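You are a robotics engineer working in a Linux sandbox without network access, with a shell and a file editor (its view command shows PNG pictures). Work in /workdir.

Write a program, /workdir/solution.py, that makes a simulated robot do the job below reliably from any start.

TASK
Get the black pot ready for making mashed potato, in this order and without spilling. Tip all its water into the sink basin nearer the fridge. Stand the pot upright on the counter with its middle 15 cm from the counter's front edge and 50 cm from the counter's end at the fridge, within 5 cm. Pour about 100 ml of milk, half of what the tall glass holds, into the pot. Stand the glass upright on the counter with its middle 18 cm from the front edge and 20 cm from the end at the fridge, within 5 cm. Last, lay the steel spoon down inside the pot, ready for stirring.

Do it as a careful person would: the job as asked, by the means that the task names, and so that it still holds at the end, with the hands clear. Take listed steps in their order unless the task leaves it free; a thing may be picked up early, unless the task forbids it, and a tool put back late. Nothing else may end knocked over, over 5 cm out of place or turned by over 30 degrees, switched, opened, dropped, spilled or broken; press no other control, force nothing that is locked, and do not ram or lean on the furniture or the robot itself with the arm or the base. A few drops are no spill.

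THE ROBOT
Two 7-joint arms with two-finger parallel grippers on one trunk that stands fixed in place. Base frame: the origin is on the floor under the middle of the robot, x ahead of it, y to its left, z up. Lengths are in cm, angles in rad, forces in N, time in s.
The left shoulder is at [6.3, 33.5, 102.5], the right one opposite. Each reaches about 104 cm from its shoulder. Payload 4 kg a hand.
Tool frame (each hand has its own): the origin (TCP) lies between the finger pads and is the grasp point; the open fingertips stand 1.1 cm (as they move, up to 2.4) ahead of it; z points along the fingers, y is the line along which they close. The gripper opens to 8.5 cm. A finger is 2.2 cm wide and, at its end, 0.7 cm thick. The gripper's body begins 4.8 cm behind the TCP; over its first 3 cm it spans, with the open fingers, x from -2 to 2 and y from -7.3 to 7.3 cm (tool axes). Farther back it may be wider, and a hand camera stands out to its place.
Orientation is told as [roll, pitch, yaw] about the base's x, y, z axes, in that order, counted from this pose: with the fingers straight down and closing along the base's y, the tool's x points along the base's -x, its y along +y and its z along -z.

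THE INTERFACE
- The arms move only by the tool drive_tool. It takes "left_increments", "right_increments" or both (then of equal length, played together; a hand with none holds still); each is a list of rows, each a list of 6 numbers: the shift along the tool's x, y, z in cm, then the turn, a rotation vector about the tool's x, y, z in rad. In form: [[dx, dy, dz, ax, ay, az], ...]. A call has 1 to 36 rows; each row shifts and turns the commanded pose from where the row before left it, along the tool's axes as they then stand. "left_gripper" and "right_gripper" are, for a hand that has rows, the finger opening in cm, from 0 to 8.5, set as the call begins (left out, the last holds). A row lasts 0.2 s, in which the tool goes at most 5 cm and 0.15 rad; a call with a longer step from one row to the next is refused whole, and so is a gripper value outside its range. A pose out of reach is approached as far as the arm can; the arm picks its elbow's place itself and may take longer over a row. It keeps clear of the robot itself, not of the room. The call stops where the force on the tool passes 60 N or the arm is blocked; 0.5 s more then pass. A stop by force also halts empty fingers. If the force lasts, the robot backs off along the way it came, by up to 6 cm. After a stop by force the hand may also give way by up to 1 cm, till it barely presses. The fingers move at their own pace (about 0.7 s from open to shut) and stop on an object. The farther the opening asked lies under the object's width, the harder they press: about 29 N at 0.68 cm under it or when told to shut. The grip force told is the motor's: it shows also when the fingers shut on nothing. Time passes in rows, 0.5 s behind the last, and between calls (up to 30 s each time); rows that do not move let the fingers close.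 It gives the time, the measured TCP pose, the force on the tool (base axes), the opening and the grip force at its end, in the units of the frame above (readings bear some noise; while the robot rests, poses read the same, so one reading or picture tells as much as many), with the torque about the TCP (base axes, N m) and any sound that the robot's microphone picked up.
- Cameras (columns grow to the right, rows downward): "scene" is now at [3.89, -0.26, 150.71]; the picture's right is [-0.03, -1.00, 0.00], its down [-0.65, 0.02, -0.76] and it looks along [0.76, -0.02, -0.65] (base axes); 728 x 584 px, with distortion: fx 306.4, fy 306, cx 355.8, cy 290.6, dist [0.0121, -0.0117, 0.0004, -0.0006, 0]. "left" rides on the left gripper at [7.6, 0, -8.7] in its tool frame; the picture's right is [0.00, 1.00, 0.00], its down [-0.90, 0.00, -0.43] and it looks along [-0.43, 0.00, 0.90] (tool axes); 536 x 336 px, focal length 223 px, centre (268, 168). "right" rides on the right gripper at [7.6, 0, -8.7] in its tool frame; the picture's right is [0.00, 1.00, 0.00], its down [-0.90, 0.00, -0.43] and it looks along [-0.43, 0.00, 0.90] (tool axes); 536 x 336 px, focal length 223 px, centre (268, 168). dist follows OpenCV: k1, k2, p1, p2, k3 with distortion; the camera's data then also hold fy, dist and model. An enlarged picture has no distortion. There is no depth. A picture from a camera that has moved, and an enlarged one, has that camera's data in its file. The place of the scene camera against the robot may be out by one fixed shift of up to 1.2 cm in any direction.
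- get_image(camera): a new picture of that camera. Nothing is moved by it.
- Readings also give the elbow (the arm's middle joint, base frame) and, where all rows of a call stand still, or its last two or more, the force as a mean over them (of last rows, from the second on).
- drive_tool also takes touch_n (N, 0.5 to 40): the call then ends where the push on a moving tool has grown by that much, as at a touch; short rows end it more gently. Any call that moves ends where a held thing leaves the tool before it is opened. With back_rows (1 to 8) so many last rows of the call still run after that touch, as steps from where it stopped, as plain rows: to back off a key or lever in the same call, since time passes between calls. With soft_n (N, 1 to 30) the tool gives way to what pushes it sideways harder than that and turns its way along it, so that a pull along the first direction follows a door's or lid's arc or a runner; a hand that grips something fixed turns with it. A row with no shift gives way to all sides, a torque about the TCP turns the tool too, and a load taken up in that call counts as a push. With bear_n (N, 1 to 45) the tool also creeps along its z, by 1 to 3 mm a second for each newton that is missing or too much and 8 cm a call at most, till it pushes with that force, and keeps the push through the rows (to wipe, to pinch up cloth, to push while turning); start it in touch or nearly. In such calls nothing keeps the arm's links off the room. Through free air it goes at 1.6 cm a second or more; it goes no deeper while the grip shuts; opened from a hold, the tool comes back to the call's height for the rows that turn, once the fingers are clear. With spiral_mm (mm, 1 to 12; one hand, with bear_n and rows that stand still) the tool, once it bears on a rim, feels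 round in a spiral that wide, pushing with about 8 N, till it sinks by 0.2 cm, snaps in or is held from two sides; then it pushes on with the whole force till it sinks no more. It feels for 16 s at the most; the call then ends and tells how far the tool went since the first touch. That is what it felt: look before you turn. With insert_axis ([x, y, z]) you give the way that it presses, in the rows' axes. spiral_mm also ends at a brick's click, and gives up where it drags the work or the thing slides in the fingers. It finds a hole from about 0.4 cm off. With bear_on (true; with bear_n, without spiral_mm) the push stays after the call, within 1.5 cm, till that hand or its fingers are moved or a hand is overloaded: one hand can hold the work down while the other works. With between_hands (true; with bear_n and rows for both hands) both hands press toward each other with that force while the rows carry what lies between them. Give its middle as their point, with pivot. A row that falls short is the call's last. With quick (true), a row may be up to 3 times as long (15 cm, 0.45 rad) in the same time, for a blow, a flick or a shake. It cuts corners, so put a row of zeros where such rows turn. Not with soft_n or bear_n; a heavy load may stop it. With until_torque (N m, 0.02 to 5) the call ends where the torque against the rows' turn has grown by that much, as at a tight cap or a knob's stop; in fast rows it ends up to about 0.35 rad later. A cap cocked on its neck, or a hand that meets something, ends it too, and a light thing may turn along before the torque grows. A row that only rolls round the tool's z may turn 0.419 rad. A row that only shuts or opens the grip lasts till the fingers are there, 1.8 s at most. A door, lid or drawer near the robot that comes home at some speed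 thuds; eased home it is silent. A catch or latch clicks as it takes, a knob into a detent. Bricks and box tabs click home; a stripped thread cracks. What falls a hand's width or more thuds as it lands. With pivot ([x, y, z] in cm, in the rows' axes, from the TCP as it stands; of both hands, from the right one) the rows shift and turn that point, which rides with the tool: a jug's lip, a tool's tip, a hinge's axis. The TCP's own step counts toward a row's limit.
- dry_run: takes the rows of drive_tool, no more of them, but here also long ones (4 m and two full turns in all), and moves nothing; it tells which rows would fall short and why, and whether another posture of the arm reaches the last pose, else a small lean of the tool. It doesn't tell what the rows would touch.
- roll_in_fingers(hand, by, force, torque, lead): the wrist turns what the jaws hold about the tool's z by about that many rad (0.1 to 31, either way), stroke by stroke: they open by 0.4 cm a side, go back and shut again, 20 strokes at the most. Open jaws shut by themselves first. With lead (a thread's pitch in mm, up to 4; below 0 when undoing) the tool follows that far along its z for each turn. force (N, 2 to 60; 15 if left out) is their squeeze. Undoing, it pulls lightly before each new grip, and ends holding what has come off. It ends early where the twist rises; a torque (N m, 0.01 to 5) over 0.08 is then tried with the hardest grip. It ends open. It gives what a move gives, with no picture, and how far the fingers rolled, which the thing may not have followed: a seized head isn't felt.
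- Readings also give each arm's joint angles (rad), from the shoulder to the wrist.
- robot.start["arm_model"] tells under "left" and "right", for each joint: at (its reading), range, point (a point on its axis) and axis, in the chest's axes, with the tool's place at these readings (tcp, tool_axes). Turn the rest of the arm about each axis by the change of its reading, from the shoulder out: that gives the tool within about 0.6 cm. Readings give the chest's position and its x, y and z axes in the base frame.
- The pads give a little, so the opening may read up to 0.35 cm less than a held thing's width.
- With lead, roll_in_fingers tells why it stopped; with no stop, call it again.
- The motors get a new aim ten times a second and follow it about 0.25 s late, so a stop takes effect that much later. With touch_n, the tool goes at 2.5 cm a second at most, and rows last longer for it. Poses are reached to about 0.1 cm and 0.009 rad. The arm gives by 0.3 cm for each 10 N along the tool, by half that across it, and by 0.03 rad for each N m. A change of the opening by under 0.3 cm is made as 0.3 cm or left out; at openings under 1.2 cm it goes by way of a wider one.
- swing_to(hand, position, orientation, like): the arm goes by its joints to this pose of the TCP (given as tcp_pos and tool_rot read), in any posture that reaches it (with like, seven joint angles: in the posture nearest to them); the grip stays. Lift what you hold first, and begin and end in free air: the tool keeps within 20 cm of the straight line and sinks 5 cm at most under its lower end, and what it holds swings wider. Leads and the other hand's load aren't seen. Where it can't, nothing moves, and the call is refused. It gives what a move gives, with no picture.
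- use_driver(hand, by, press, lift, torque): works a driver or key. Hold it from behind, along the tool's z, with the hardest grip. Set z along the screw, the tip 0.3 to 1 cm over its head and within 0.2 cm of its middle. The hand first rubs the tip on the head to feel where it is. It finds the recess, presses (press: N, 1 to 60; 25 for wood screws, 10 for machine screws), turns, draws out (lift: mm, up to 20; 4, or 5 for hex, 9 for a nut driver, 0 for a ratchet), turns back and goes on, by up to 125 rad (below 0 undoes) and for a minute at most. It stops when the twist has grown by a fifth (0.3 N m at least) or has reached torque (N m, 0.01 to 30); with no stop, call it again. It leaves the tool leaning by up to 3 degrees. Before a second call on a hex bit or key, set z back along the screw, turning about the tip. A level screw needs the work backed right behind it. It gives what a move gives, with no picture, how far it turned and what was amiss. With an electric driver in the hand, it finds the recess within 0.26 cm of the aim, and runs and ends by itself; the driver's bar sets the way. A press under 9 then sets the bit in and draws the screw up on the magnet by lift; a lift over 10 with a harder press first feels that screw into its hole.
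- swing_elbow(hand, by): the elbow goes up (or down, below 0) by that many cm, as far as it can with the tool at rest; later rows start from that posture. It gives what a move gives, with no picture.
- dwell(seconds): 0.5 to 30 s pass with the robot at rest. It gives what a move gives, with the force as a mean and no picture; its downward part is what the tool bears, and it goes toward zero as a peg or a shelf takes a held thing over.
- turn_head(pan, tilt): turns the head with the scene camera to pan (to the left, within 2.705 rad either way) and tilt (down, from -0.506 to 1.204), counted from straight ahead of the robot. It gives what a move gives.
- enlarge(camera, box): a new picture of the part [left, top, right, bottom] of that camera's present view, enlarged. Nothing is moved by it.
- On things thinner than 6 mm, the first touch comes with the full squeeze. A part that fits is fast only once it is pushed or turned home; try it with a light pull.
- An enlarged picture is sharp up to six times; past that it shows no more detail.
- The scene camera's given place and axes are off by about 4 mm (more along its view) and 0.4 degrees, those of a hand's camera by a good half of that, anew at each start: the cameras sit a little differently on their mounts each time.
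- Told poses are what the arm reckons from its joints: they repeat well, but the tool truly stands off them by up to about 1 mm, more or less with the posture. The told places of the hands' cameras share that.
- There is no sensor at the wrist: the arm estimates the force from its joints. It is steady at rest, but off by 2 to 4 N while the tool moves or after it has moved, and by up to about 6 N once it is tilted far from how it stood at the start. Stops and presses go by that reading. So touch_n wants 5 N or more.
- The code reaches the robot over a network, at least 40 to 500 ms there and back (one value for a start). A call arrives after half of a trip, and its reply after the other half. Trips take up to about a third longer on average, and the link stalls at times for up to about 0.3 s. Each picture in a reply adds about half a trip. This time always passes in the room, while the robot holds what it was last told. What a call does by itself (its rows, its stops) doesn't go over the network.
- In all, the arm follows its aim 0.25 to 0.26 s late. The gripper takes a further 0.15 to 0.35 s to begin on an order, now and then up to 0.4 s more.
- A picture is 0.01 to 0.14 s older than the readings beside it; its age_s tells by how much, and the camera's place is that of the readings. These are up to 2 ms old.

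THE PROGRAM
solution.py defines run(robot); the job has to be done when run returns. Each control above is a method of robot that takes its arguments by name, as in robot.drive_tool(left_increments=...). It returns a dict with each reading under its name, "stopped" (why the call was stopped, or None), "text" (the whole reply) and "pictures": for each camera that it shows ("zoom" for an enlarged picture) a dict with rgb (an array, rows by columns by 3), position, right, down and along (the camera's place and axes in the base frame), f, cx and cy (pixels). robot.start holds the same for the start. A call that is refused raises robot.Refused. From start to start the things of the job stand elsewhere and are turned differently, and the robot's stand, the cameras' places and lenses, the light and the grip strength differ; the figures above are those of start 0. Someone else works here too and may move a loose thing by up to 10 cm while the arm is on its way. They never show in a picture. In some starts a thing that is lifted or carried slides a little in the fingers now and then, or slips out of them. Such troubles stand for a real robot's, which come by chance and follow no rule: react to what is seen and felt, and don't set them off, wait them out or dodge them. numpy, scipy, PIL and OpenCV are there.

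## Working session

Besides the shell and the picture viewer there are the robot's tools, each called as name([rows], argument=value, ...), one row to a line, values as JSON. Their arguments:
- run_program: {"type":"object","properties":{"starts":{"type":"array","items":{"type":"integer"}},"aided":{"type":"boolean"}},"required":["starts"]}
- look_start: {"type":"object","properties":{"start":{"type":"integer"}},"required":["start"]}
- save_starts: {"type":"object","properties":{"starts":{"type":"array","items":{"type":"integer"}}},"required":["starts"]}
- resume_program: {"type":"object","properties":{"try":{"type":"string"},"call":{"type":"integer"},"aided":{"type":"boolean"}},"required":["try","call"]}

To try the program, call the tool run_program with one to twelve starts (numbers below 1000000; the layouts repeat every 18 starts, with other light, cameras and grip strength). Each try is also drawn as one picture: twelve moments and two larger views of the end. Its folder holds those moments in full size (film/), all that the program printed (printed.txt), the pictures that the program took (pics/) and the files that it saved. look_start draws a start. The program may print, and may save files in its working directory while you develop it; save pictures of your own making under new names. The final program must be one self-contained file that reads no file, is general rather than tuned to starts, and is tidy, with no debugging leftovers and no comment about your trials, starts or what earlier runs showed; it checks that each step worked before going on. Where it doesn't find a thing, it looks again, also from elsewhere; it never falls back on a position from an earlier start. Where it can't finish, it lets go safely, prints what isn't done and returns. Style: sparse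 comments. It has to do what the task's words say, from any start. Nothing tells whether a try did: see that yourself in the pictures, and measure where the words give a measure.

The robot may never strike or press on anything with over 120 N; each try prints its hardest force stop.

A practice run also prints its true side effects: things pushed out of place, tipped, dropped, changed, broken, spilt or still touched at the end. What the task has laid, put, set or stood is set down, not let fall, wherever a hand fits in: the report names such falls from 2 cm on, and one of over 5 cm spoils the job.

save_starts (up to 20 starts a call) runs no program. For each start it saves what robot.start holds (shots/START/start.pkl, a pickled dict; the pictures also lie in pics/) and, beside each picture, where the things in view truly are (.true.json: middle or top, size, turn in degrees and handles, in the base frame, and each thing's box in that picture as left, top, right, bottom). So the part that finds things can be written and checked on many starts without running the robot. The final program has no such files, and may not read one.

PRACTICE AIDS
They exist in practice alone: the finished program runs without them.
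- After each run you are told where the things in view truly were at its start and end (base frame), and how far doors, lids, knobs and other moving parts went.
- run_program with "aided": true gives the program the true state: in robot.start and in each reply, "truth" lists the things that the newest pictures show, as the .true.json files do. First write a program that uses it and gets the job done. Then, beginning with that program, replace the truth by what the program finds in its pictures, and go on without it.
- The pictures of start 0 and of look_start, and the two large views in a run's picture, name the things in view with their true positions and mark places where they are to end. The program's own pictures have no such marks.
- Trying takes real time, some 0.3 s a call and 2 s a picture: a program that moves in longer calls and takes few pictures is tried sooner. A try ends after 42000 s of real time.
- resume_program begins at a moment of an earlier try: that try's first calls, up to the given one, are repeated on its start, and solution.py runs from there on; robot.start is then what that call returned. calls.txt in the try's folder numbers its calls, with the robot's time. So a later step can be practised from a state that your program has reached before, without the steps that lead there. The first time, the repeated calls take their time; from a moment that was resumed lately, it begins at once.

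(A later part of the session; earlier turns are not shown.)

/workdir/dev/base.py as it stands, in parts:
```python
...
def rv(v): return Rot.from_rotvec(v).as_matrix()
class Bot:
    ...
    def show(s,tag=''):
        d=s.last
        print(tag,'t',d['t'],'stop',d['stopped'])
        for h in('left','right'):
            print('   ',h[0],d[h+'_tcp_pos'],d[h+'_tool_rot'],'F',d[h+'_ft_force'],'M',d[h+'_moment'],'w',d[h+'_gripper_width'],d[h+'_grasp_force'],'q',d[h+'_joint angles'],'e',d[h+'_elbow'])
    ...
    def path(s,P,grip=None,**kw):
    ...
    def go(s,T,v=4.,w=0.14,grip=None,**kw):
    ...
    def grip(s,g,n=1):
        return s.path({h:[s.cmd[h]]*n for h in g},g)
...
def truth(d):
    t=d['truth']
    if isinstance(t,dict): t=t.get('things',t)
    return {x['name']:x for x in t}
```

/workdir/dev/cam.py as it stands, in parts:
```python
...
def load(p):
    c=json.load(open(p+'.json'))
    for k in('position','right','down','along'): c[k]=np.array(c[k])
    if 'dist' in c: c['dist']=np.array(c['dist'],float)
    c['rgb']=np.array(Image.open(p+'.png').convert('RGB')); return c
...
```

View /tmp/a.png

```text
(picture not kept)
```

View /tmp/b.png

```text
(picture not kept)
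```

```bash
cd /workdir/dev; cat > kin.py <<'EOF'
import numpy as np
from scipy.spatial.transform import Rotation as Rot
def rot(axis,a):
    x,y,z=axis; K=np.array([[0,-z,y],[z,0,-x],[-y,x,0]])
    return np.eye(3)+np.sin(a)*K+(1-np.cos(a))*K@K
class Arm:
    def __init__(s,start,h):
        m=start['arm_model'][h]; o=np.array(start['chest position'])
        s.at=np.array(m['at']); s.lo,s.hi=np.array(m['range']).T
        s.pt=np.array(m['point'])+o; s.ax=np.array(m['axis']); s.ax/=np.linalg.norm(s.ax,axis=1)[:,None]
        s.tcp=np.array(m['tcp'])+o; s.R=Rot.from_matrix(np.array(m['tool_axes']).T).as_matrix()
    def fk(s,q):
        R=np.eye(3); t=np.zeros(3); P=[];A=[]
        for p,a,d in zip(s.pt,s.ax,q-s.at):
            P.append(R@p+t);A.append(R@a); R=R@rot(a,d); t=P[-1]-R@p
        return R@s.tcp+t,R@s.R,np.array(P),np.array(A)
    def ik(s,p,R,q,it=30):
        q=np.array(q,float)
        for _ in range(it):
            a,B,P,A=s.fk(q)
            e=np.r_[(p-a)/30,Rot.from_matrix(R@B.T).as_rotvec()]
            if np.abs(e).max()<1e-3: return q,True
            J=np.vstack([np.cross(A,a-P).T/30,A.T])
            w=np.clip(np.minimum(q-s.lo,s.hi-q)/0.3,0.02,1)
            d=w*(J.T@np.linalg.solve((J*w)@J.T+1e-4*np.eye(6),e))
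            q=np.clip(q+d*min(1,0.4/np.abs(d).max()),s.lo,s.hi)
        return q,False
def frame(z,x):
    z=np.array(z,float);z/=np.linalg.norm(z);x=np.array(x,float);x=x-z*(x@z);x/=np.linalg.norm(x)
    return np.c_[x,np.cross(z,x),z]
def interp(A,B,n):
    a=Rot.from_matrix(A[1].T@B[1]).as_rotvec()
    return [(A[0]+(B[0]-A[0])*k/n,A[1]@Rot.from_rotvec(a*k/n).as_matrix()) for k in range(1,n+1)]
Z=np.array([0,0,1.])
def potR(yaw,tilt): return rot(Z,np.radians(yaw))@rot([0,1,0],-np.radians(tilt))
def handle_pose(side,al):
    al=np.radians(al)
    return np.array([0,side*15.7,0]),frame([0,-side*np.sin(al),-np.cos(al)],[1,0,0])
EOF
cat > k1.py <<'EOF'
from kin import *
import pickle,sys
np.set_printoptions(precision=2,suppress=True,linewidth=200)
st=pickle.load(open('../shots/0/start.pkl','rb'))
for off in([5,0,0],[-5,5,0]):
  off=np.array(off)
  for h,side,al in(('left',1,55),('right',-1,28)):
    A=Arm(st,h); q=A.at.copy(); q[6]-=np.pi
    hp,hR=handle_pose(side,al)
    keys=[([50.6,4.5,110],17,0),([50.6,4.5,100.2],17,0),([50.6,4.5,106],17,0),([50,22,106],0,0),([58,34,106],-20,5),([68,37,106],-20,25),([68,37,107],-20,45),([66,37,108],-20,70),([63,37,110],-20,90),([60,37,111],-20,110)]
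    cur=A.fk(q)[:2]; print(h,off)
    for C,y,t in keys:
        R=potR(y,t); T=(C+off+R@hp,R@hR); ok=True
        for P in interp(cur,T,10):
            q,o=A.ik(*P,q); ok&=o
        cur=T; P=A.fk(q)[2]
        print('  ',C,y,t,ok,q,'elbow',P[3].round(),'wrist',P[5].round(),'lip',(C+R@[-12.3,0,1.9]).round())
EOF
python3 k1.py
```

```text
left [5 0 0]
   [50.6, 4.5, 110] 17 0 True [-0.09  0.28  0.25  1.8  -1.07  1.34  0.46] elbow [ 18.  35. 143.] wrist [ 44.  44. 128.] lip [ 39.   1. 112.]
   [50.6, 4.5, 100.2] 17 0 True [-0.11  0.43  0.23  1.96 -1.18  1.22  0.75] elbow [ 23.  36. 141.] wrist [ 44.  44. 118.] lip [ 39.   1. 102.]
   [50.6, 4.5, 106] 17 0 True [-0.1   0.33  0.24  1.88 -1.11  1.29  0.57] elbow [ 20.  35. 142.] wrist [ 44.  44. 124.] lip [ 39.   1. 108.]
   [50, 22, 106] 0 0 True [-0.42  0.73  0.26  1.19 -0.92  1.88  0.68] elbow [ 31.  45. 134.] wrist [ 55.  63. 124.] lip [ 38.  22. 108.]
   [58, 34, 106] -20 5 False [-0.49  0.92 -3.05  0.03  2.34  1.99  0.75] elbow [ 35.  50. 128.] wrist [ 56.  62. 148.] lip [ 46.  38. 107.]
   [68, 37, 106] -20 25 False [-0.51  0.89 -3.05  0.03  2.2   1.76  1.09] elbow [ 34.  50. 129.] wrist [ 54.  62. 150.] lip [ 57.  41. 103.]
   [68, 37, 107] -20 45 False [-0.56  1.03 -3.05  0.03  2.01  1.78  1.29] elbow [ 36.  54. 124.] wrist [ 58.  68. 141.] lip [ 59.  40. 100.]
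   [66, 37, 108] -20 70 False [-0.62  1.23 -3.05  0.03  1.74  1.85  1.5 ] elbow [ 37.  57. 117.] wrist [ 61.  75. 128.] lip [60. 39. 97.]
   [63, 37, 110] -20 90 False [-0.65  1.38 -3.05  0.03  1.51  1.93  1.62] elbow [ 38.  60. 111.] wrist [ 62.  79. 118.] lip [61. 38. 98.]
   [60, 37, 111] -20 110 False [-0.67  1.51 -3.05  0.03  1.28  1.98  1.79] elbow [ 38.  60. 105.] wrist [ 62.  80. 108.] lip [62. 36. 99.]
right [5 0 0]
   [50.6, 4.5, 110] 17 0 True [ 0.17  0.72  0.06  0.75 -0.53  1.74  0.1 ] elbow [ 33. -29. 134.] wrist [ 64. -24. 137.] lip [ 39.   1. 112.]
   [50.6, 4.5, 100.2] 17 0 True [ 0.17  0.73  0.06  1.03 -0.52  1.48  0.25] elbow [ 34. -29. 134.] wrist [ 64. -24. 128.] lip [ 39.   1. 102.]
   [50.6, 4.5, 106] 17 0 True [ 0.17  0.72  0.07  0.88 -0.52  1.63  0.17] elbow [ 33. -29. 134.] wrist [ 64. -24. 133.] lip [ 39.   1. 108.]
   [50, 22, 106] 0 0 True [ 0.53  0.6   0.12  1.1  -0.53  1.27 -0.32] elbow [ 27. -22. 137.] wrist [ 55.  -8. 133.] lip [ 38.  22. 108.]
   [58, 34, 106] -20 5 True [ 0.84  0.73  0.29  0.87 -0.42  1.11 -0.89] elbow [ 25. -12. 134.] wrist [ 50.   6. 133.] lip [ 46.  38. 107.]
   [68, 37, 106] -20 25 True [ 0.9   0.92  0.43  0.59 -0.26  1.03 -0.92] elbow [ 27.  -7. 128.] wrist [ 52.  13. 131.] lip [ 57.  41. 103.]
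   [68, 37, 107] -20 45 True [ 1.15  0.86  0.65  0.93 -0.04  0.66 -1.02] elbow [ 20.  -4. 130.] wrist [ 45.  15. 126.] lip [ 59.  40. 100.]
   [66, 37, 108] -20 70 True [ 1.52  1.04  1.15  1.24  0.16  0.31 -1.32] elbow [  9.   4. 123.] wrist [ 37.  17. 117.] lip [60. 39. 97.]
   [63, 37, 110] -20 90 True [ 1.69  1.37  1.54  1.38  0.16  0.17 -1.52] elbow [  2.   8. 110.] wrist [ 32.  18. 110.] lip [61. 38. 98.]
   [60, 37, 111] -20 110 True [ 1.71  1.76  1.86  1.45  0.1   0.15 -1.69] elbow [ 1.  8. 94.] wrist [ 31.  17. 102.] lip [62. 36. 99.]
left [-5  5  0]
   [50.6, 4.5, 110] 17 0 True [-0.07  0.12  0.51  2.02 -0.97  1.49  0.62] elbow [ 11.  34. 144.] wrist [ 34.  49. 128.] lip [ 39.   1. 112.]
   [50.6, 4.5, 100.2] 17 0 True [-0.12  0.32  0.51  2.19 -1.07  1.37  0.97] elbow [ 19.  35. 142.] wrist [ 34.  49. 118.] lip [ 39.   1. 102.]
   [50.6, 4.5, 106] 17 0 True [-0.08  0.19  0.52  2.1  -1.    1.43  0.76] elbow [ 14.  34. 144.] wrist [ 34.  49. 124.] lip [ 39.   1. 108.]
   [50, 22, 106] 0 0 True [-0.45  0.63  0.49  1.42 -0.83  1.98  0.98] elbow [ 28.  44. 136.] wrist [ 45.  68. 124.] lip [ 38.  22. 108.]
   [58, 34, 106] -20 5 False [-0.62  0.98 -3.05  0.03  2.3   2.04  0.75] elbow [ 33.  55. 126.] wrist [ 54.  70. 145.] lip [ 46.  38. 107.]
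   [68, 37, 106] -20 25 False [-0.63  0.95 -3.05  0.03  2.24  1.95  1.09] elbow [ 33.  55. 127.] wrist [ 52.  70. 146.] lip [ 57.  41. 103.]
   [68, 37, 107] -20 45 False [-0.69  1.11 -3.05  0.03  2.02  1.98  1.24] elbow [ 34.  58. 121.] wrist [ 55.  76. 137.] lip [ 59.  40. 100.]
   [66, 37, 108] -20 70 False [-0.75  1.33 -3.05  0.03  1.69  2.04  1.35] elbow [ 35.  62. 112.] wrist [ 56.  83. 121.] lip [60. 39. 97.]
   [63, 37, 110] -20 90 False [-0.84  1.53 -2.46  0.15  0.8   2.04  1.4 ] elbow [ 33.  65. 105.] wrist [ 55.  87. 110.] lip [61. 38. 98.]
   [60, 37, 111] -20 110 True [-0.91  1.72 -2.63  0.48  0.72  1.93  1.49] elbow [30. 67. 96.] wrist [ 53.  86. 105.] lip [62. 36. 99.]
right [-5  5  0]
   [50.6, 4.5, 110] 17 0 True [ 0.3   0.47  0.05  1.19 -0.51  1.51  0.08] elbow [ 24. -28. 140.] wrist [ 54. -19. 137.] lip [ 39.   1. 112.]
   [50.6, 4.5, 100.2] 17 0 True [ 0.29  0.52  0.04  1.42 -0.53  1.26  0.22] elbow [ 26. -27. 139.] wrist [ 54. -19. 128.] lip [ 39.   1. 102.]
   [50.6, 4.5, 106] 17 0 True [ 0.3   0.48  0.04  1.29 -0.52  1.41  0.13] elbow [ 25. -28. 140.] wrist [ 54. -19. 133.] lip [ 39.   1. 108.]
   [50, 22, 106] 0 0 True [ 0.7   0.45  0.07  1.34 -0.48  1.09 -0.47] elbow [ 20. -22. 140.] wrist [ 45.  -3. 133.] lip [ 38.  22. 108.]
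   [58, 34, 106] -20 5 True [ 1.04  0.64  0.27  1.04 -0.3   1.   -1.09] elbow [ 19. -12. 136.] wrist [ 40.  11. 133.] lip [ 46.  38. 107.]
   [68, 37, 106] -20 25 True [ 1.1   0.82  0.41  0.79 -0.11  0.95 -1.11] elbow [ 21.  -6. 131.] wrist [ 42.  18. 131.] lip [ 57.  41. 103.]
   [68, 37, 107] -20 45 True [ 1.36  0.83  0.67  1.01  0.14  0.71 -1.27] elbow [ 13.  -3. 131.] wrist [ 35.  20. 126.] lip [ 59.  40. 100.]
   [66, 37, 108] -20 70 True [ 1.69  1.02  1.1   1.23  0.39  0.5  -1.58] elbow [  3.   3. 124.] wrist [ 27.  22. 117.] lip [60. 39. 97.]
   [63, 37, 110] -20 90 True [ 1.86  1.3   1.41  1.34  0.5   0.42 -1.78] elbow [ -5.   6. 113.] wrist [ 22.  23. 110.] lip [61. 38. 98.]
   [60, 37, 111] -20 110 True [ 1.91  1.62  1.66  1.4   0.55  0.41 -1.95] elbow [ -7.   7. 100.] wrist [ 21.  22. 102.] lip [62. 36. 99.]
```

```bash
cd /workdir/dev; cat > k2.py <<'EOF'
from kin import *
np.set_printoptions(precision=2,suppress=True,linewidth=220)
def simple(side,p,R,sw=0):
    S=np.array([6.3,33.3*side,102.5]); W=p-31*R[:,2]; v=W-S; D=np.linalg.norm(v); a,b=42.08,31.43
    if D>a+b: return D,9,None
    n=v/D; up=Z-n*n[2]; up/=np.linalg.norm(up); up=rot(n,sw)@up
    l=(a*a-b*b+D*D)/2/D; E=S+l*n+np.sqrt(a*a-l*l)*up
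    return D,np.arccos((W-E)@R[:,2]/b),E
if __name__=='__main__':
  for side in(1,-1):
   for al in(0,15,30,45):
    for yaw in(-20,-10,0,10):
      out=[]
      for t in(15,35,60,90,108):
        r=[]
        for off in([5,0,0],[-5,5,0]):
          R=potR(yaw,t); C=np.array([59 if t>20 else 52,35,0])+off-R@[-12.3,0,1.9]; C[2]=np.interp(t,[0,45,108],[104,106,111])
          hp,hR=handle_pose(side,al); r.append(simple(side,C+R@hp,R@hR)[:2])
        r=np.array(r); out.append('%4.0f %.2f-%.2f'%(r[:,0].max(),r[:,1].min(),r[:,1].max()))
      print(side,al,yaw,' | '.join(out))
EOF
python3 k2.py
```

```text
1 0 -20   70 1.27-1.46 |   66 0.96-1.03 |   55 0.71-0.86 |   45 1.25-1.40 |   43 1.67-1.79
1 0 -10   68 1.22-1.37 |   64 0.84-0.90 |   51 0.54-0.71 |   39 1.23-1.38 |   37 1.73-1.82
1 0 0   66 1.17-1.30 |   61 0.74-0.79 |   47 0.37-0.57 |   34 1.24-1.38 |   31 1.83-1.91
1 0 10   64 1.12-1.23 |   58 0.65-0.71 |   44 0.21-0.42 |   30 1.28-1.43 |   27 1.96-2.09
1 15 -20   74 1.59-9.00 |   71 1.33-1.43 |   61 1.08-1.20 |   52 1.39-1.54 |   51 1.72-1.84
1 15 -10   71 1.49-1.65 |   68 1.19-1.22 |   56 0.91-1.06 |   46 1.33-1.48 |   44 1.71-1.82
1 15 0   68 1.39-1.48 |   64 1.04-1.05 |   51 0.74-0.92 |   40 1.30-1.44 |   37 1.74-1.83
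1 15 10   65 1.30-1.34 |   60 0.88-0.91 |   46 0.58-0.78 |   34 1.30-1.43 |   31 1.83-1.88
1 30 -20   78 1.95-9.00 |   76 1.72-9.00 |   67 1.45-1.53 |   60 1.59-1.73 |   59 1.82-1.95
1 30 -10   75 1.78-9.00 |   72 1.53-1.60 |   62 1.26-1.38 |   54 1.49-1.64 |   52 1.76-1.89
1 30 0   71 1.64-1.71 |   68 1.34-1.36 |   57 1.10-1.24 |   47 1.41-1.56 |   45 1.73-1.84
1 30 10   67 1.50-1.51 |   63 1.14-1.21 |   51 0.94-1.11 |   40 1.37-1.51 |   37 1.74-1.82
1 45 -20   81 9.00-9.00 |   82 9.00-9.00 |   74 1.86-9.00 |   68 1.82-1.95 |   67 1.96-2.10
1 45 -10   78 2.09-9.00 |   77 1.88-9.00 |   69 1.61-1.70 |   62 1.70-1.83 |   60 1.87-2.01
1 45 0   73 1.88-2.00 |   72 1.67-1.67 |   63 1.43-1.55 |   55 1.59-1.73 |   53 1.80-1.92
1 45 10   69 1.69-1.72 |   66 1.43-1.50 |   57 1.27-1.42 |   48 1.50-1.64 |   45 1.74-1.86
-1 0 -20   79 9.00-9.00 |   78 9.00-9.00 |   72 1.45-1.60 |   70 1.55-1.70 |   70 1.72-1.83
-1 0 -10   80 9.00-9.00 |   78 9.00-9.00 |   70 1.19-1.33 |   65 1.35-1.50 |   65 1.60-1.71
-1 0 0   83 9.00-9.00 |   79 9.00-9.00 |   68 0.95-1.09 |   61 1.17-1.31 |   60 1.49-1.59
-1 0 10   85 9.00-9.00 |   80 9.00-9.00 |   68 0.74-0.86 |   58 1.00-1.14 |   56 1.39-1.49
-1 15 -20   72 1.31-1.41 |   71 1.17-1.18 |   65 1.00-1.16 |   62 1.32-1.46 |   62 1.57-1.68
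-1 15 -10   74 1.38-9.00 |   72 1.08-1.14 |   63 0.76-0.91 |   58 1.15-1.28 |   57 1.48-1.57
-1 15 0   78 9.00-9.00 |   74 1.04-9.00 |   63 0.53-0.67 |   54 1.00-1.13 |   52 1.41-1.49
-1 15 10   81 9.00-9.00 |   76 1.13-9.00 |   64 0.33-0.44 |   53 0.87-0.99 |   51 1.34-1.43
-1 30 -20   65 0.79-0.87 |   64 0.65-0.67 |   58 0.62-0.80 |   55 1.13-1.26 |   55 1.45-1.53
-1 30 -10   69 0.87-1.02 |   66 0.59-0.66 |   58 0.37-0.55 |   51 1.00-1.12 |   50 1.39-1.47
-1 30 0   73 1.03-1.32 |   70 0.63-0.80 |   59 0.12-0.30 |   50 0.90-1.00 |   48 1.34-1.42
-1 30 10   78 1.35-9.00 |   74 0.79-9.00 |   62 0.05-0.14 |   51 0.82-0.91 |   49 1.29-1.37
-1 45 -20   59 0.34-0.50 |   59 0.20-0.22 |   53 0.38-0.55 |   48 1.01-1.11 |   48 1.34-1.41
-1 45 -10   63 0.54-0.73 |   63 0.23-0.42 |   54 0.23-0.35 |   47 0.93-1.02 |   45 1.30-1.37
-1 45 0   69 0.77-1.01 |   67 0.46-0.68 |   58 0.26-0.29 |   49 0.88-0.95 |   46 1.27-1.34
-1 45 10   75 1.06-9.00 |   73 0.73-1.08 |   63 0.36-0.49 |   53 0.86-0.91 |   50 1.23-1.30
```

```bash
cd /workdir; cat > dev/e2.py <<'EOF'
def run(robot):
    b=Bot(robot); T=truth(robot.start)
    pot=T['black pot']; C=np.array(pot['centre']); C[2]=100.2; yaw=pot['yaw']+180
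    off=C-[50.6,4.5,100.2]
    H={'left':handle_pose(1,30),'right':handle_pose(-1,30)}
    def both(C,y,t,back=0):
        R=potR(y,t); return {h:(C+R@(p-back*Q[:,2]),R@Q) for h,(p,Q) in H.items()}
    def pics(*cams):
        for c in cams:
            d=robot.get_image(camera=c); t=truth(d)
            if 'black pot' in t and c==cams[0]: print('   TRUE',t['black pot'])
    b.path({h:[(b.cmd[h][0],b.cmd[h][1]@rv([0,0,s*k*np.pi/8])) for k in range(1,9)] for h,s in(('left',-1),('right',1))})
    b.show('flip'); pics('left','right')
    b.go(both(C+[0,0,2],yaw,0,8),grip={'left':3.,'right':3.}); b.show('pre'); pics('scene','left','right')
    b.go(both(C,yaw,0,4),v=2); b.show('pre2'); pics('left','right')
    b.go(both(C,yaw,0,0),v=1,touch_n=10); b.show('at'); pics('left','right')
    b.grip({'left':0,'right':0},5); b.show('grip'); pics('scene','left','right')
    b.go(both(C+[0,0,4],yaw,0),v=.7); b.last=robot.dwell(seconds=1); b.show('lift'); pics('scene','left')
    robot.turn_head(pan=0.45,tilt=0.7)
    def at(lx,ly,z,y,t):
        c=np.array([lx,ly,0])+off-potR(y,t)@[-12.3,0,1.9]; c[2]=z; return np.r_[c,y,t]
    cur=np.r_[C+[0,0,4],yaw,0]
    for k,n in((at(47,33,104.5,-5,8),24),(at(57,35,106,-5,30),14),(at(60,36,106.5,-5,45),12),(at(62,37,107.5,-5,60),14),(at(62,38,109,-5,75),14),(at(62,38,110,-5,90),12),(at(62,38,111,-5,108),10)):
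        ps=[both((x:=cur+(k-cur)*i/n)[:3],x[3],x[4]) for i in range(1,n+1)]; cur=k
        ok=b.path({h:[p[h] for p in ps] for h in H}); b.show(str(k.round(1))); print([l for l in b.last['text'].split('\n') if 'reach' in l or 'sound' in l]); pics('scene')
        if not ok: return
    b.last=robot.dwell(seconds=3); b.show('dw'); pics('scene','left','right'); print(b.last['text'])
    for k,n in((at(60,36,106.5,-5,45),14),(at(47,33,104.5,-5,8),12),(np.r_[off+[50.5,-3,104],25,0],18),(np.r_[off+[51.5,-3,100.2],25,0],10)):
        ps=[both((x:=cur+(k-cur)*i/n)[:3],x[3],x[4]) for i in range(1,n+1)]; cur=k
        ok=b.path({h:[p[h] for p in ps] for h in H}); b.show(str(k.round(1))); pics('scene')
        if not ok: return
    b.grip({'left':3,'right':3},4); b.show('open')
    b.go(both(cur[:3],cur[3],0,10),v=2); b.show('off'); pics('scene')
EOF
cat dev/base.py dev/kin.py dev/e2.py > solution.py
```

```text
(no output)
```

run_program(starts=[0], aided=true)

```text
start 0: the program ran to its end; ended at 65 s after 51 calls; force stops 0; side effects: glass is still touched; picture: runs/003_start0/film.png
truly, at the start (base frame, cm): black pot middle [50.6, 4.5, 96.8], turned -163.0 degrees; far sink bowl middle [69.3, 41.8, 83.0], turned 180.0 degrees; sink counter middle [70.1, 54.9, 94.6], turned 180.0 degrees; tall glass middle [59.0, -26.3, 99.0], turned 55.0 degrees; counter beside the fridge top [57.0, -31.0, 91.5], turned 180.0 degrees; spoon middle [55.7, -47.0, 92.4], turned -168.0 degrees; dishwasher program dial middle [39.5, -15.0, 79.5], turned to 0.0 degrees (shut 0.0, open 240.0)
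truly, at the end (base frame, cm): black pot middle [51.5, -2.9, 96.8], turned -155.0 degrees; far sink bowl middle [69.3, 41.8, 83.0], turned 180.0 degrees; sink counter middle [70.1, 54.9, 94.6], turned 180.0 degrees; tall glass middle [58.9, -26.8, 99.2], turned 53.0 degrees; counter beside the fridge top [57.0, -31.0, 91.5], turned 180.0 degrees; spoon middle [55.7, -47.0, 92.4], turned -168.0 degrees; lid middle [76.2, -43.0, 111.7], turned -158.0 degrees; dressing bottle middle [76.2, -43.0, 101.9], turned -158.0 degrees; colander middle [77.1, -2.6, 98.5], turned -126.0 degrees; lid middle [87.0, -29.0, 100.9], turned 180.0 degrees; parsley jar middle [87.0, -29.0, 96.4], turned 180.0 degrees; lid middle [95.8, -25.0, 104.9], turned -150.0 degrees; milk jug middle [88.8, -42.3, 103.9], turned 172.0 degrees; paper towel roll middle [95.8, -13.5, 105.5], turned -110.0 degrees; dishwasher program dial middle [39.5, -15.0, 79.5], turned to 0.0 degrees (shut 0.0, open 240.0); salt canister middle [95.8, -25.0, 98.4], turned -150.0 degrees
truly, parts that move: dishwasher program dial turns from 0 (shut) to 240 (open) degrees: 0 at the start, 0 to 0 on the way, 0 at the end; dishwasher power button slides from 0 (shut) to 2 (open) mm: -0 at the start, -0 to -0 on the way, -0 at the end; dishwasher start button slides from 0 (shut) to 2 (open) mm: -0 at the start, -0 to -0 on the way, -0 at the end; tap spout turns from -60 (shut) to 60 (open) degrees: 14 at the start, 14 to 14 on the way, 14 at the end; tap lever turns from 0 (shut) to 70 (open) degrees: 0 at the start, 0 to 0 on the way, 0 at the end
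 M [0.15, -0.24, -0.69] w 1.48 29.0 q [0.707, 0.7, 0.166, 1.0, -0.485, 1.047, -0.504] e [26.99, -15.81, 134.59]
   TRUE {'name': 'black pot', 'centre': [59.9, 31.8, 100.4], 'size': [24.6, 32.9, 10.6], 'yaw': 175.0, 'tilt': 9, 'foot_top_z': [93.3, 107.5], 'handles': [[60.8, 47.0, 103.8], [58.0, 16.8, 103.8]]}
[ 50.5  -3.  104.   25.    0. ] t 58.1 stop None
    l [43.85, 11.1, 103.7] [0.52, 0.001, -2.702] F [2.7, -4.0, -2.8] M [0.0, 0.33, 0.62] w 1.48 28.7 q [0.628, 0.091, 0.419, 1.943, -0.592, 0.869, -0.325] e [9.7, 31.08, 144.4]
    r [57.08, -16.75, 103.81] [-0.527, -0.006, -2.698] F [-4.5, 8.0, -3.6] M [-0.12, -0.37, 0.21] w 1.44 29.1 q [0.045, 0.689, 0.019, 1.021, -0.49, 1.655, 0.428] e [32.8, -32.31, 134.9]
   TRUE {'name': 'black pot', 'centre': [50.5, -2.9, 99.9], 'size': [24.6, 32.9, 10.6], 'yaw': -154.0, 'tilt': 2, 'foot_top_z': [94.1, 105.8], 'handles': [[43.9, 10.8, 103.2], [57.0, -16.6, 103.4]]}
[ 51.5  -3.  100.2  25.    0. ] t 60.8 stop None
    l [44.98, 11.12, 100.7] [0.534, -0.003, -2.696] F [2.0, -3.3, 9.8] M [-0.37, 0.65, 0.58] w 1.48 28.5 q [0.583, 0.157, 0.41, 1.988, -0.707, 0.806, -0.185] e [11.98, 29.7, 144.01]
    r [58.17, -16.76, 100.6] [-0.527, -0.009, -2.704] F [-3.6, 7.0, 4.7] M [-0.28, 0.17, -0.27] w 1.48 28.7 q [0.044, 0.735, 0.017, 1.038, -0.489, 1.599, 0.45] e [34.21, -32.3, 133.71]
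   TRUE {'name': 'black pot', 'centre': [51.5, -2.9, 96.8], 'size': [24.6, 32.9, 10.6], 'yaw': -155.0, 'tilt': 0, 'foot_top_z': [91.5, 102.1], 'handles': [[45.0, 10.9, 100.2], [58.1, -16.6, 100.2]]}
open t 63.0 stop None
    l [44.99, 11.13, 100.69] [0.534, -0.007, -2.702] F [-0.1, 0.8, 2.0] M [-0.17, 0.37, 0.24] w 3.0 0.1 q [0.579, 0.159, 0.41, 1.984, -0.709, 0.813, -0.18] e [12.11, 29.71, 144.0]
    r [58.18, -16.74, 100.61] [-0.525, -0.01, -2.705] F [-0.7, 3.0, 0.5] M [-0.3, -0.2, 0.05] w 3.0 0.0 q [0.045, 0.735, 0.017, 1.037, -0.487, 1.6, 0.447] e [34.21, -32.3, 133.71]
off t 64.7 stop None
    l [42.68, 15.82, 108.81] [0.527, 0.004, -2.709] F [-2.2, 0.2, 2.3] M [0.16, 0.17, 0.41] w 3.0 0.0 q [0.546, -0.01, 0.447, 1.869, -0.515, 1.054, -0.325] e [6.2, 33.6, 144.6]
    r [60.41, -21.7, 108.96] [-0.526, -0.002, -2.703] F [-1.3, 2.5, 0.5] M [-0.21, -0.24, -0.37] w 3.0 0.0 q [-0.044, 0.789, 0.014, 0.668, -0.497, 1.911, 0.375] e [35.81, -34.8, 132.1]
   TRUE {'name': 'black pot', 'centre': [51.5, -2.9, 96.8], 'size': [24.6, 32.9, 10.6], 'yaw': -155.0, 'tilt': 0, 'foot_top_z': [91.5, 102.1], 'handles': [[45.0, 10.9, 100.2], [58.1, -16.6, 100.2]]}
```

```bash
cd /workdir; sed -e "s/'name': 'black pot', //; s/'size': \[[^]]*\], //; s/'handles.*//" runs/003_start0/printed.txt | head -72 | cut -c1-220
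```

```text
flip t 3.8 stop None
    l [34.88, 14.25, 122.93] [0.0, 0.0, -3.142] F [0.6, 0.3, 1.0] M [-0.26, 0.17, 0.17] w 8.53 0.1 q [0.979, 0.103, 0.485, 1.168, -0.051, 1.881, -0.511] e [9.11, 29.5, 144.29]
    r [32.42, -19.17, 122.87] [-0.002, -0.002, 3.137] F [-0.5, 0.6, 1.2] M [0.01, -0.22, 0.01] w 8.53 0.0 q [0.469, -0.005, -0.005, 1.276, -0.002, 1.869, -0.48] e [6.09, -33.6, 144.59]
   TRUE {'centre': [50.6, 4.5, 96.8], 'yaw': -163.0, 'tilt': 0, 'foot_top_z': [91.5, 102.1], 
pre t 6.9 stop None
    l [44.81, 23.35, 109.09] [0.527, -0.002, -2.845] F [-1.1, 0.7, 0.7] M [-0.03, 0.15, 0.26] w 3.0 0.1 q [0.529, 0.115, 0.775, 1.758, -0.628, 1.326, 0.11] e [10.9, 30.99, 144.23]
    r [56.39, -14.25, 109.23] [-0.522, -0.002, -2.845] F [-1.5, 1.9, -0.5] M [0.03, -0.3, -0.23] w 3.0 0.0 q [0.112, 0.597, 0.084, 1.014, -0.553, 1.667, 0.243] e [29.59, -30.89, 137.19]
   TRUE {'centre': [50.6, 4.5, 96.8], 'yaw': -163.0, 'tilt': 0, 'foot_top_z': [91.5, 102.1], 
pre2 t 9.1 stop None
    l [45.39, 21.48, 103.67] [0.527, -0.002, -2.845] F [-0.2, 0.8, 1.8] M [-0.14, 0.35, 0.22] w 3.0 0.1 q [0.524, 0.18, 0.74, 1.878, -0.709, 1.182, 0.204] e [13.31, 29.58, 143.79]
    r [55.86, -12.42, 103.73] [-0.522, -0.002, -2.845] F [-2.0, 0.9, 0.8] M [-0.05, -0.47, -0.31] w 3.0 0.0 q [0.143, 0.606, 0.072, 1.175, -0.55, 1.501, 0.293] e [29.82, -30.09, 137.1]
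   TRUE {'centre': [50.6, 4.5, 96.8], 'yaw': -163.0, 'tilt': 0, 'foot_top_z': [91.5, 102.1], 
at t 11.4 stop None
    l [45.91, 19.54, 100.13] [0.527, -0.003, -2.845] F [-0.2, -0.2, 1.8] M [-0.05, 0.37, 0.27] w 3.0 0.1 q [0.567, 0.246, 0.752, 1.939, -0.796, 1.1, 0.272] e [15.4, 27.91, 143.21]
    r [55.19, -10.48, 100.18] [-0.524, -0.003, -2.843] F [-0.9, 1.0, 1.1] M [-0.1, -0.21, -0.17] w 3.0 0.1 q [0.173, 0.62, 0.059, 1.265, -0.559, 1.393, 0.312] e [30.21, -29.29, 136.7]
   TRUE {'centre': [50.6, 4.5, 96.8], 'yaw': -163.0, 'tilt': 0, 'foot_top_z': [91.5, 102.1], 
grip t 13.6 stop None
    l [46.1, 19.14, 100.46] [0.534, -0.005, -2.84] F [2.7, -6.0, 5.7] M [-0.41, 0.48, 0.51] w 1.48 28.6 q [0.572, 0.244, 0.75, 1.932, -0.799, 1.101, 0.258] e [15.29, 27.89, 143.18]
    r [55.09, -10.14, 100.44] [-0.527, -0.007, -2.85] F [-3.8, 5.1, 2.3] M [0.15, -0.22, -0.71] w 1.48 28.2 q [0.178, 0.618, 0.059, 1.264, -0.562, 1.395, 0.302] e [30.12, -29.19, 136.78]
   TRUE {'centre': [50.6, 4.5, 96.8], 'yaw': -163.0, 'tilt': 0, 'foot_top_z': [91.5, 102.1], 
lift t 17.2 stop None
    l [45.98, 19.19, 103.84] [0.525, -0.005, -2.84] F [2.1, -5.1, -3.8] M [-0.1, 0.45, 0.53] w 1.48 28.7 q [0.597, 0.192, 0.754, 1.861, -0.719, 1.162, 0.141] e [13.42, 28.8, 143.7]
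    r [55.03, -10.07, 103.79] [-0.525, -0.009, -2.849] F [-2.9, 6.2, -5.9] M [0.14, -0.39, -0.71] w 1.48 28.6 q [0.18, 0.595, 0.058, 1.192, -0.552, 1.475, 0.25] e [29.29, -29.3, 137.29]
   TRUE {'centre': [50.5, 4.6, 100.2], 'yaw': -163.0, 'tilt': 1, 'foot_top_z': [94.7, 105.6], 
[ 59.4  31.9 104.5  -5.    8. ] t 24.2 stop None
    l [60.77, 47.11, 104.01] [0.527, 0.136, 3.043] F [-2.1, -5.3, -4.3] M [-0.29, 0.19, 0.1] w 1.44 28.6 q [-0.267, 0.81, 0.654, 0.892, -0.909, 1.868, 0.829] e [35.5, 41.7, 131.19]
    r [57.93, 16.52, 103.99] [-0.522, 0.136, 3.051] F [1.8, 6.8, -6.8] M [-0.21, -0.13, -0.46] w 1.44 28.8 q [0.716, 0.696, 0.183, 1.012, -0.504, 1.044, -0.485] e [26.8, -15.6, 134.7]
[]
   TRUE {'centre': [60.0, 31.8, 100.4], 'yaw': 175.0, 'tilt': 10, 'foot_top_z': [92.9, 107.8], 
[ 68.6  34.  106.   -5.   30. ] t 27.6 stop None
    l [69.94, 49.29, 105.48] [0.525, 0.515, 3.044] F [-2.6, -4.7, -4.9] M [0.21, 0.25, 0.45] w 1.48 28.5 q [-0.349, 0.841, 0.579, 0.862, -1.129, 1.653, 1.0] e [35.5, 44.39, 130.3]
    r [67.08, 18.67, 105.36] [-0.525, 0.511, 3.051] F [-0.9, 5.4, -3.2] M [0.11, 0.18, -0.43] w 1.44 28.5 q [0.787, 0.75, 0.26, 0.976, -0.38, 0.74, -0.419] e [26.82, -13.01, 133.09]
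[]
   TRUE {'centre': [70.5, 33.8, 102.3], 'yaw': 174.0, 'tilt': 32, 'foot_top_z': [91.2, 113.3], 
[ 70.   35.1 106.5  -5.   45. ] t 30.7 stop None
    l [71.43, 50.45, 105.84] [0.527, 0.773, 3.051] F [-1.8, -3.6, -4.6] M [-0.13, 0.32, 0.23] w 1.44 28.9 q [-0.379, 0.791, 0.538, 1.086, -1.285, 1.497, 1.309] e [33.7, 44.7, 131.91]
    r [68.54, 19.82, 105.87] [-0.526, 0.768, 3.053] F [-1.9, 4.2, -6.4] M [0.5, -0.08, -0.65] w 1.48 29.1 q [0.911, 0.728, 0.349, 1.155, -0.29, 0.398, -0.415] e [23.7, -11.1, 133.8]
[]
   TRUE {'centre': [72.7, 34.9, 103.3], 'yaw': 174.0, 'tilt': 46, 'foot_top_z': [90.7, 115.8], 
[ 69.8  36.3 107.5  -5.   60. ] t 34.2 stop None
    l [71.17, 51.58, 106.86] [0.532, 1.037, 3.056] F [-0.9, -4.5, -3.4] M [-0.04, 0.73, 0.43] w 1.48 28.7 q [-0.459, 0.757, 0.449, 1.286, -1.463, 1.435, 1.66] e [31.8, 46.4, 132.91]
    r [68.27, 20.99, 106.93] [-0.531, 1.035, 3.05] F [0.1, 6.3, -4.4] M [0.36, 0.28, -0.67] w 1.48 29.3 q [1.119, 0.749, 0.565, 1.339, -0.229, 0.056, -0.475] e [19.19, -7.31, 133.1]
[]
   TRUE {'centre': [73.0, 36.0, 105.0], 'yaw': 175.0, 'tilt': 60, 'foot_top_z': [91.7, 118.4], 
[ 67.   37.6 109.   -5.   75. ] t 37.7 stop None
    l [68.36, 52.95, 108.38] [0.559, 1.297, 3.082] F [-1.6, -4.4, -2.9] M [0.13, 1.06, 0.23] w 1.48 29.0 q [-0.572, 0.747, 0.365, 1.473, -1.632, 1.506, 2.018] e [29.8, 49.0, 133.21]
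    r [65.51, 22.33, 108.58] [-0.532, 1.298, 3.056] F [-0.4, 5.9, -5.7] M [0.39, 0.08, -0.7] w 1.48 28.6 q [1.386, 0.846, 0.867, 1.506, -0.312, -0.237, -0.489] e [12.6, -1.81, 129.99]
[]
   TRUE {'centre': [70.6, 37.3, 107.5], 'yaw': 176.0, 'tilt': 75, 'foot_top_z': [94.2, 120.9], 
[ 63.9  37.8 110.   -5.   90. ] t 40.7 stop None
    l [65.35, 53.23, 109.6] [1.3, 1.56, -2.457] F [-1.2, -5.3, -2.0] M [-0.22, 1.01, 0.62] w 1.48 29.0 q [-0.656, 0.787, 0.305, 1.616, -1.777, 1.667, 2.351] e [29.4, 51.7, 132.0]
    r [62.45, 22.61, 109.73] [-1.042, 1.564, 2.544] F [0.0, 5.0, -3.9] M [0.58, 0.39, -0.39] w 1.48 28.5 q [1.562, 1.016, 1.073, 1.635, -0.482, -0.504, -0.452] e [7.19, 2.99, 124.2]
[]
   TRUE {'centre': [67.7, 37.6, 109.7], 'yaw': -149.0, 'tilt': 90, 'foot_top_z': [97.3, 122.0], 
[ 60.   38.2 111.   -5.  108. ] t 43.4 stop None
    l [61.47, 53.58, 110.6] [-2.655, 1.266, -0.127] F [-2.2, -7.1, -2.1] M [-0.37, 0.79, 0.58] w 1.48 29.0 q [-0.831, 0.89, 0.086, 1.689, -1.796, 1.826, 2.7] e [27.59, 57.51, 128.9]
    r [58.46, 22.98, 110.69] [2.622, 1.265, -0.073] F [-0.3, 8.6, -4.1] M [0.69, 0.53, -0.58] w 1.48 28.5 q [1.665, 1.244, 1.196, 1.707, -0.719, -0.763, -0.372] e [3.21, 6.91, 115.39]
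[]
   TRUE {'centre': [63.6, 37.9, 111.8], 'yaw': -6.0, 'tilt': 107, 'foot_top_z': [98.4, 125.1], 
dw t 47.1 stop None
    l [61.47, 53.58, 110.59] [-2.662, 1.267, -0.134] F [-2.0, -7.2, -2.0] M [-0.5, 0.84, 0.69] w 1.48 29.0 q [-0.831, 0.888, 0.086, 1.691, -1.798, 1.824, 2.698] e [27.57, 57.5, 128.99]
    r [58.47, 22.99, 110.73] [2.618, 1.266, -0.075] F [-0.7, 8.7, -4.0] M [0.78, 0.52, -0.58] w 1.48 28.7 q [1.665, 1.243, 1.194, 1.709, -0.714, -0.764, -0.374] e [3.2, 6.91, 115.51]
   TRUE {'centre': [63.6, 37.9, 111.8], 'yaw': -6.0, 'tilt': 107, 'foot_top_z': [98.4, 125.1], 
t: 47.1
left_tcp_pos: [61.47, 53.58, 110.59]
left_tool_rot: [-2.662, 1.267, -0.134]
left_ft_force: [-2.0, -7.2, -2.0]
left_mean force: [-2.03, -7.14, -1.98]
left_moment: [-0.5, 0.84, 0.69]
left_gripper_width: 1.48
left_grasp_force: 29.0
left_joint angles: [-0.831, 0.888, 0.086, 1.691, -1.798, 1.824, 2.698]
```

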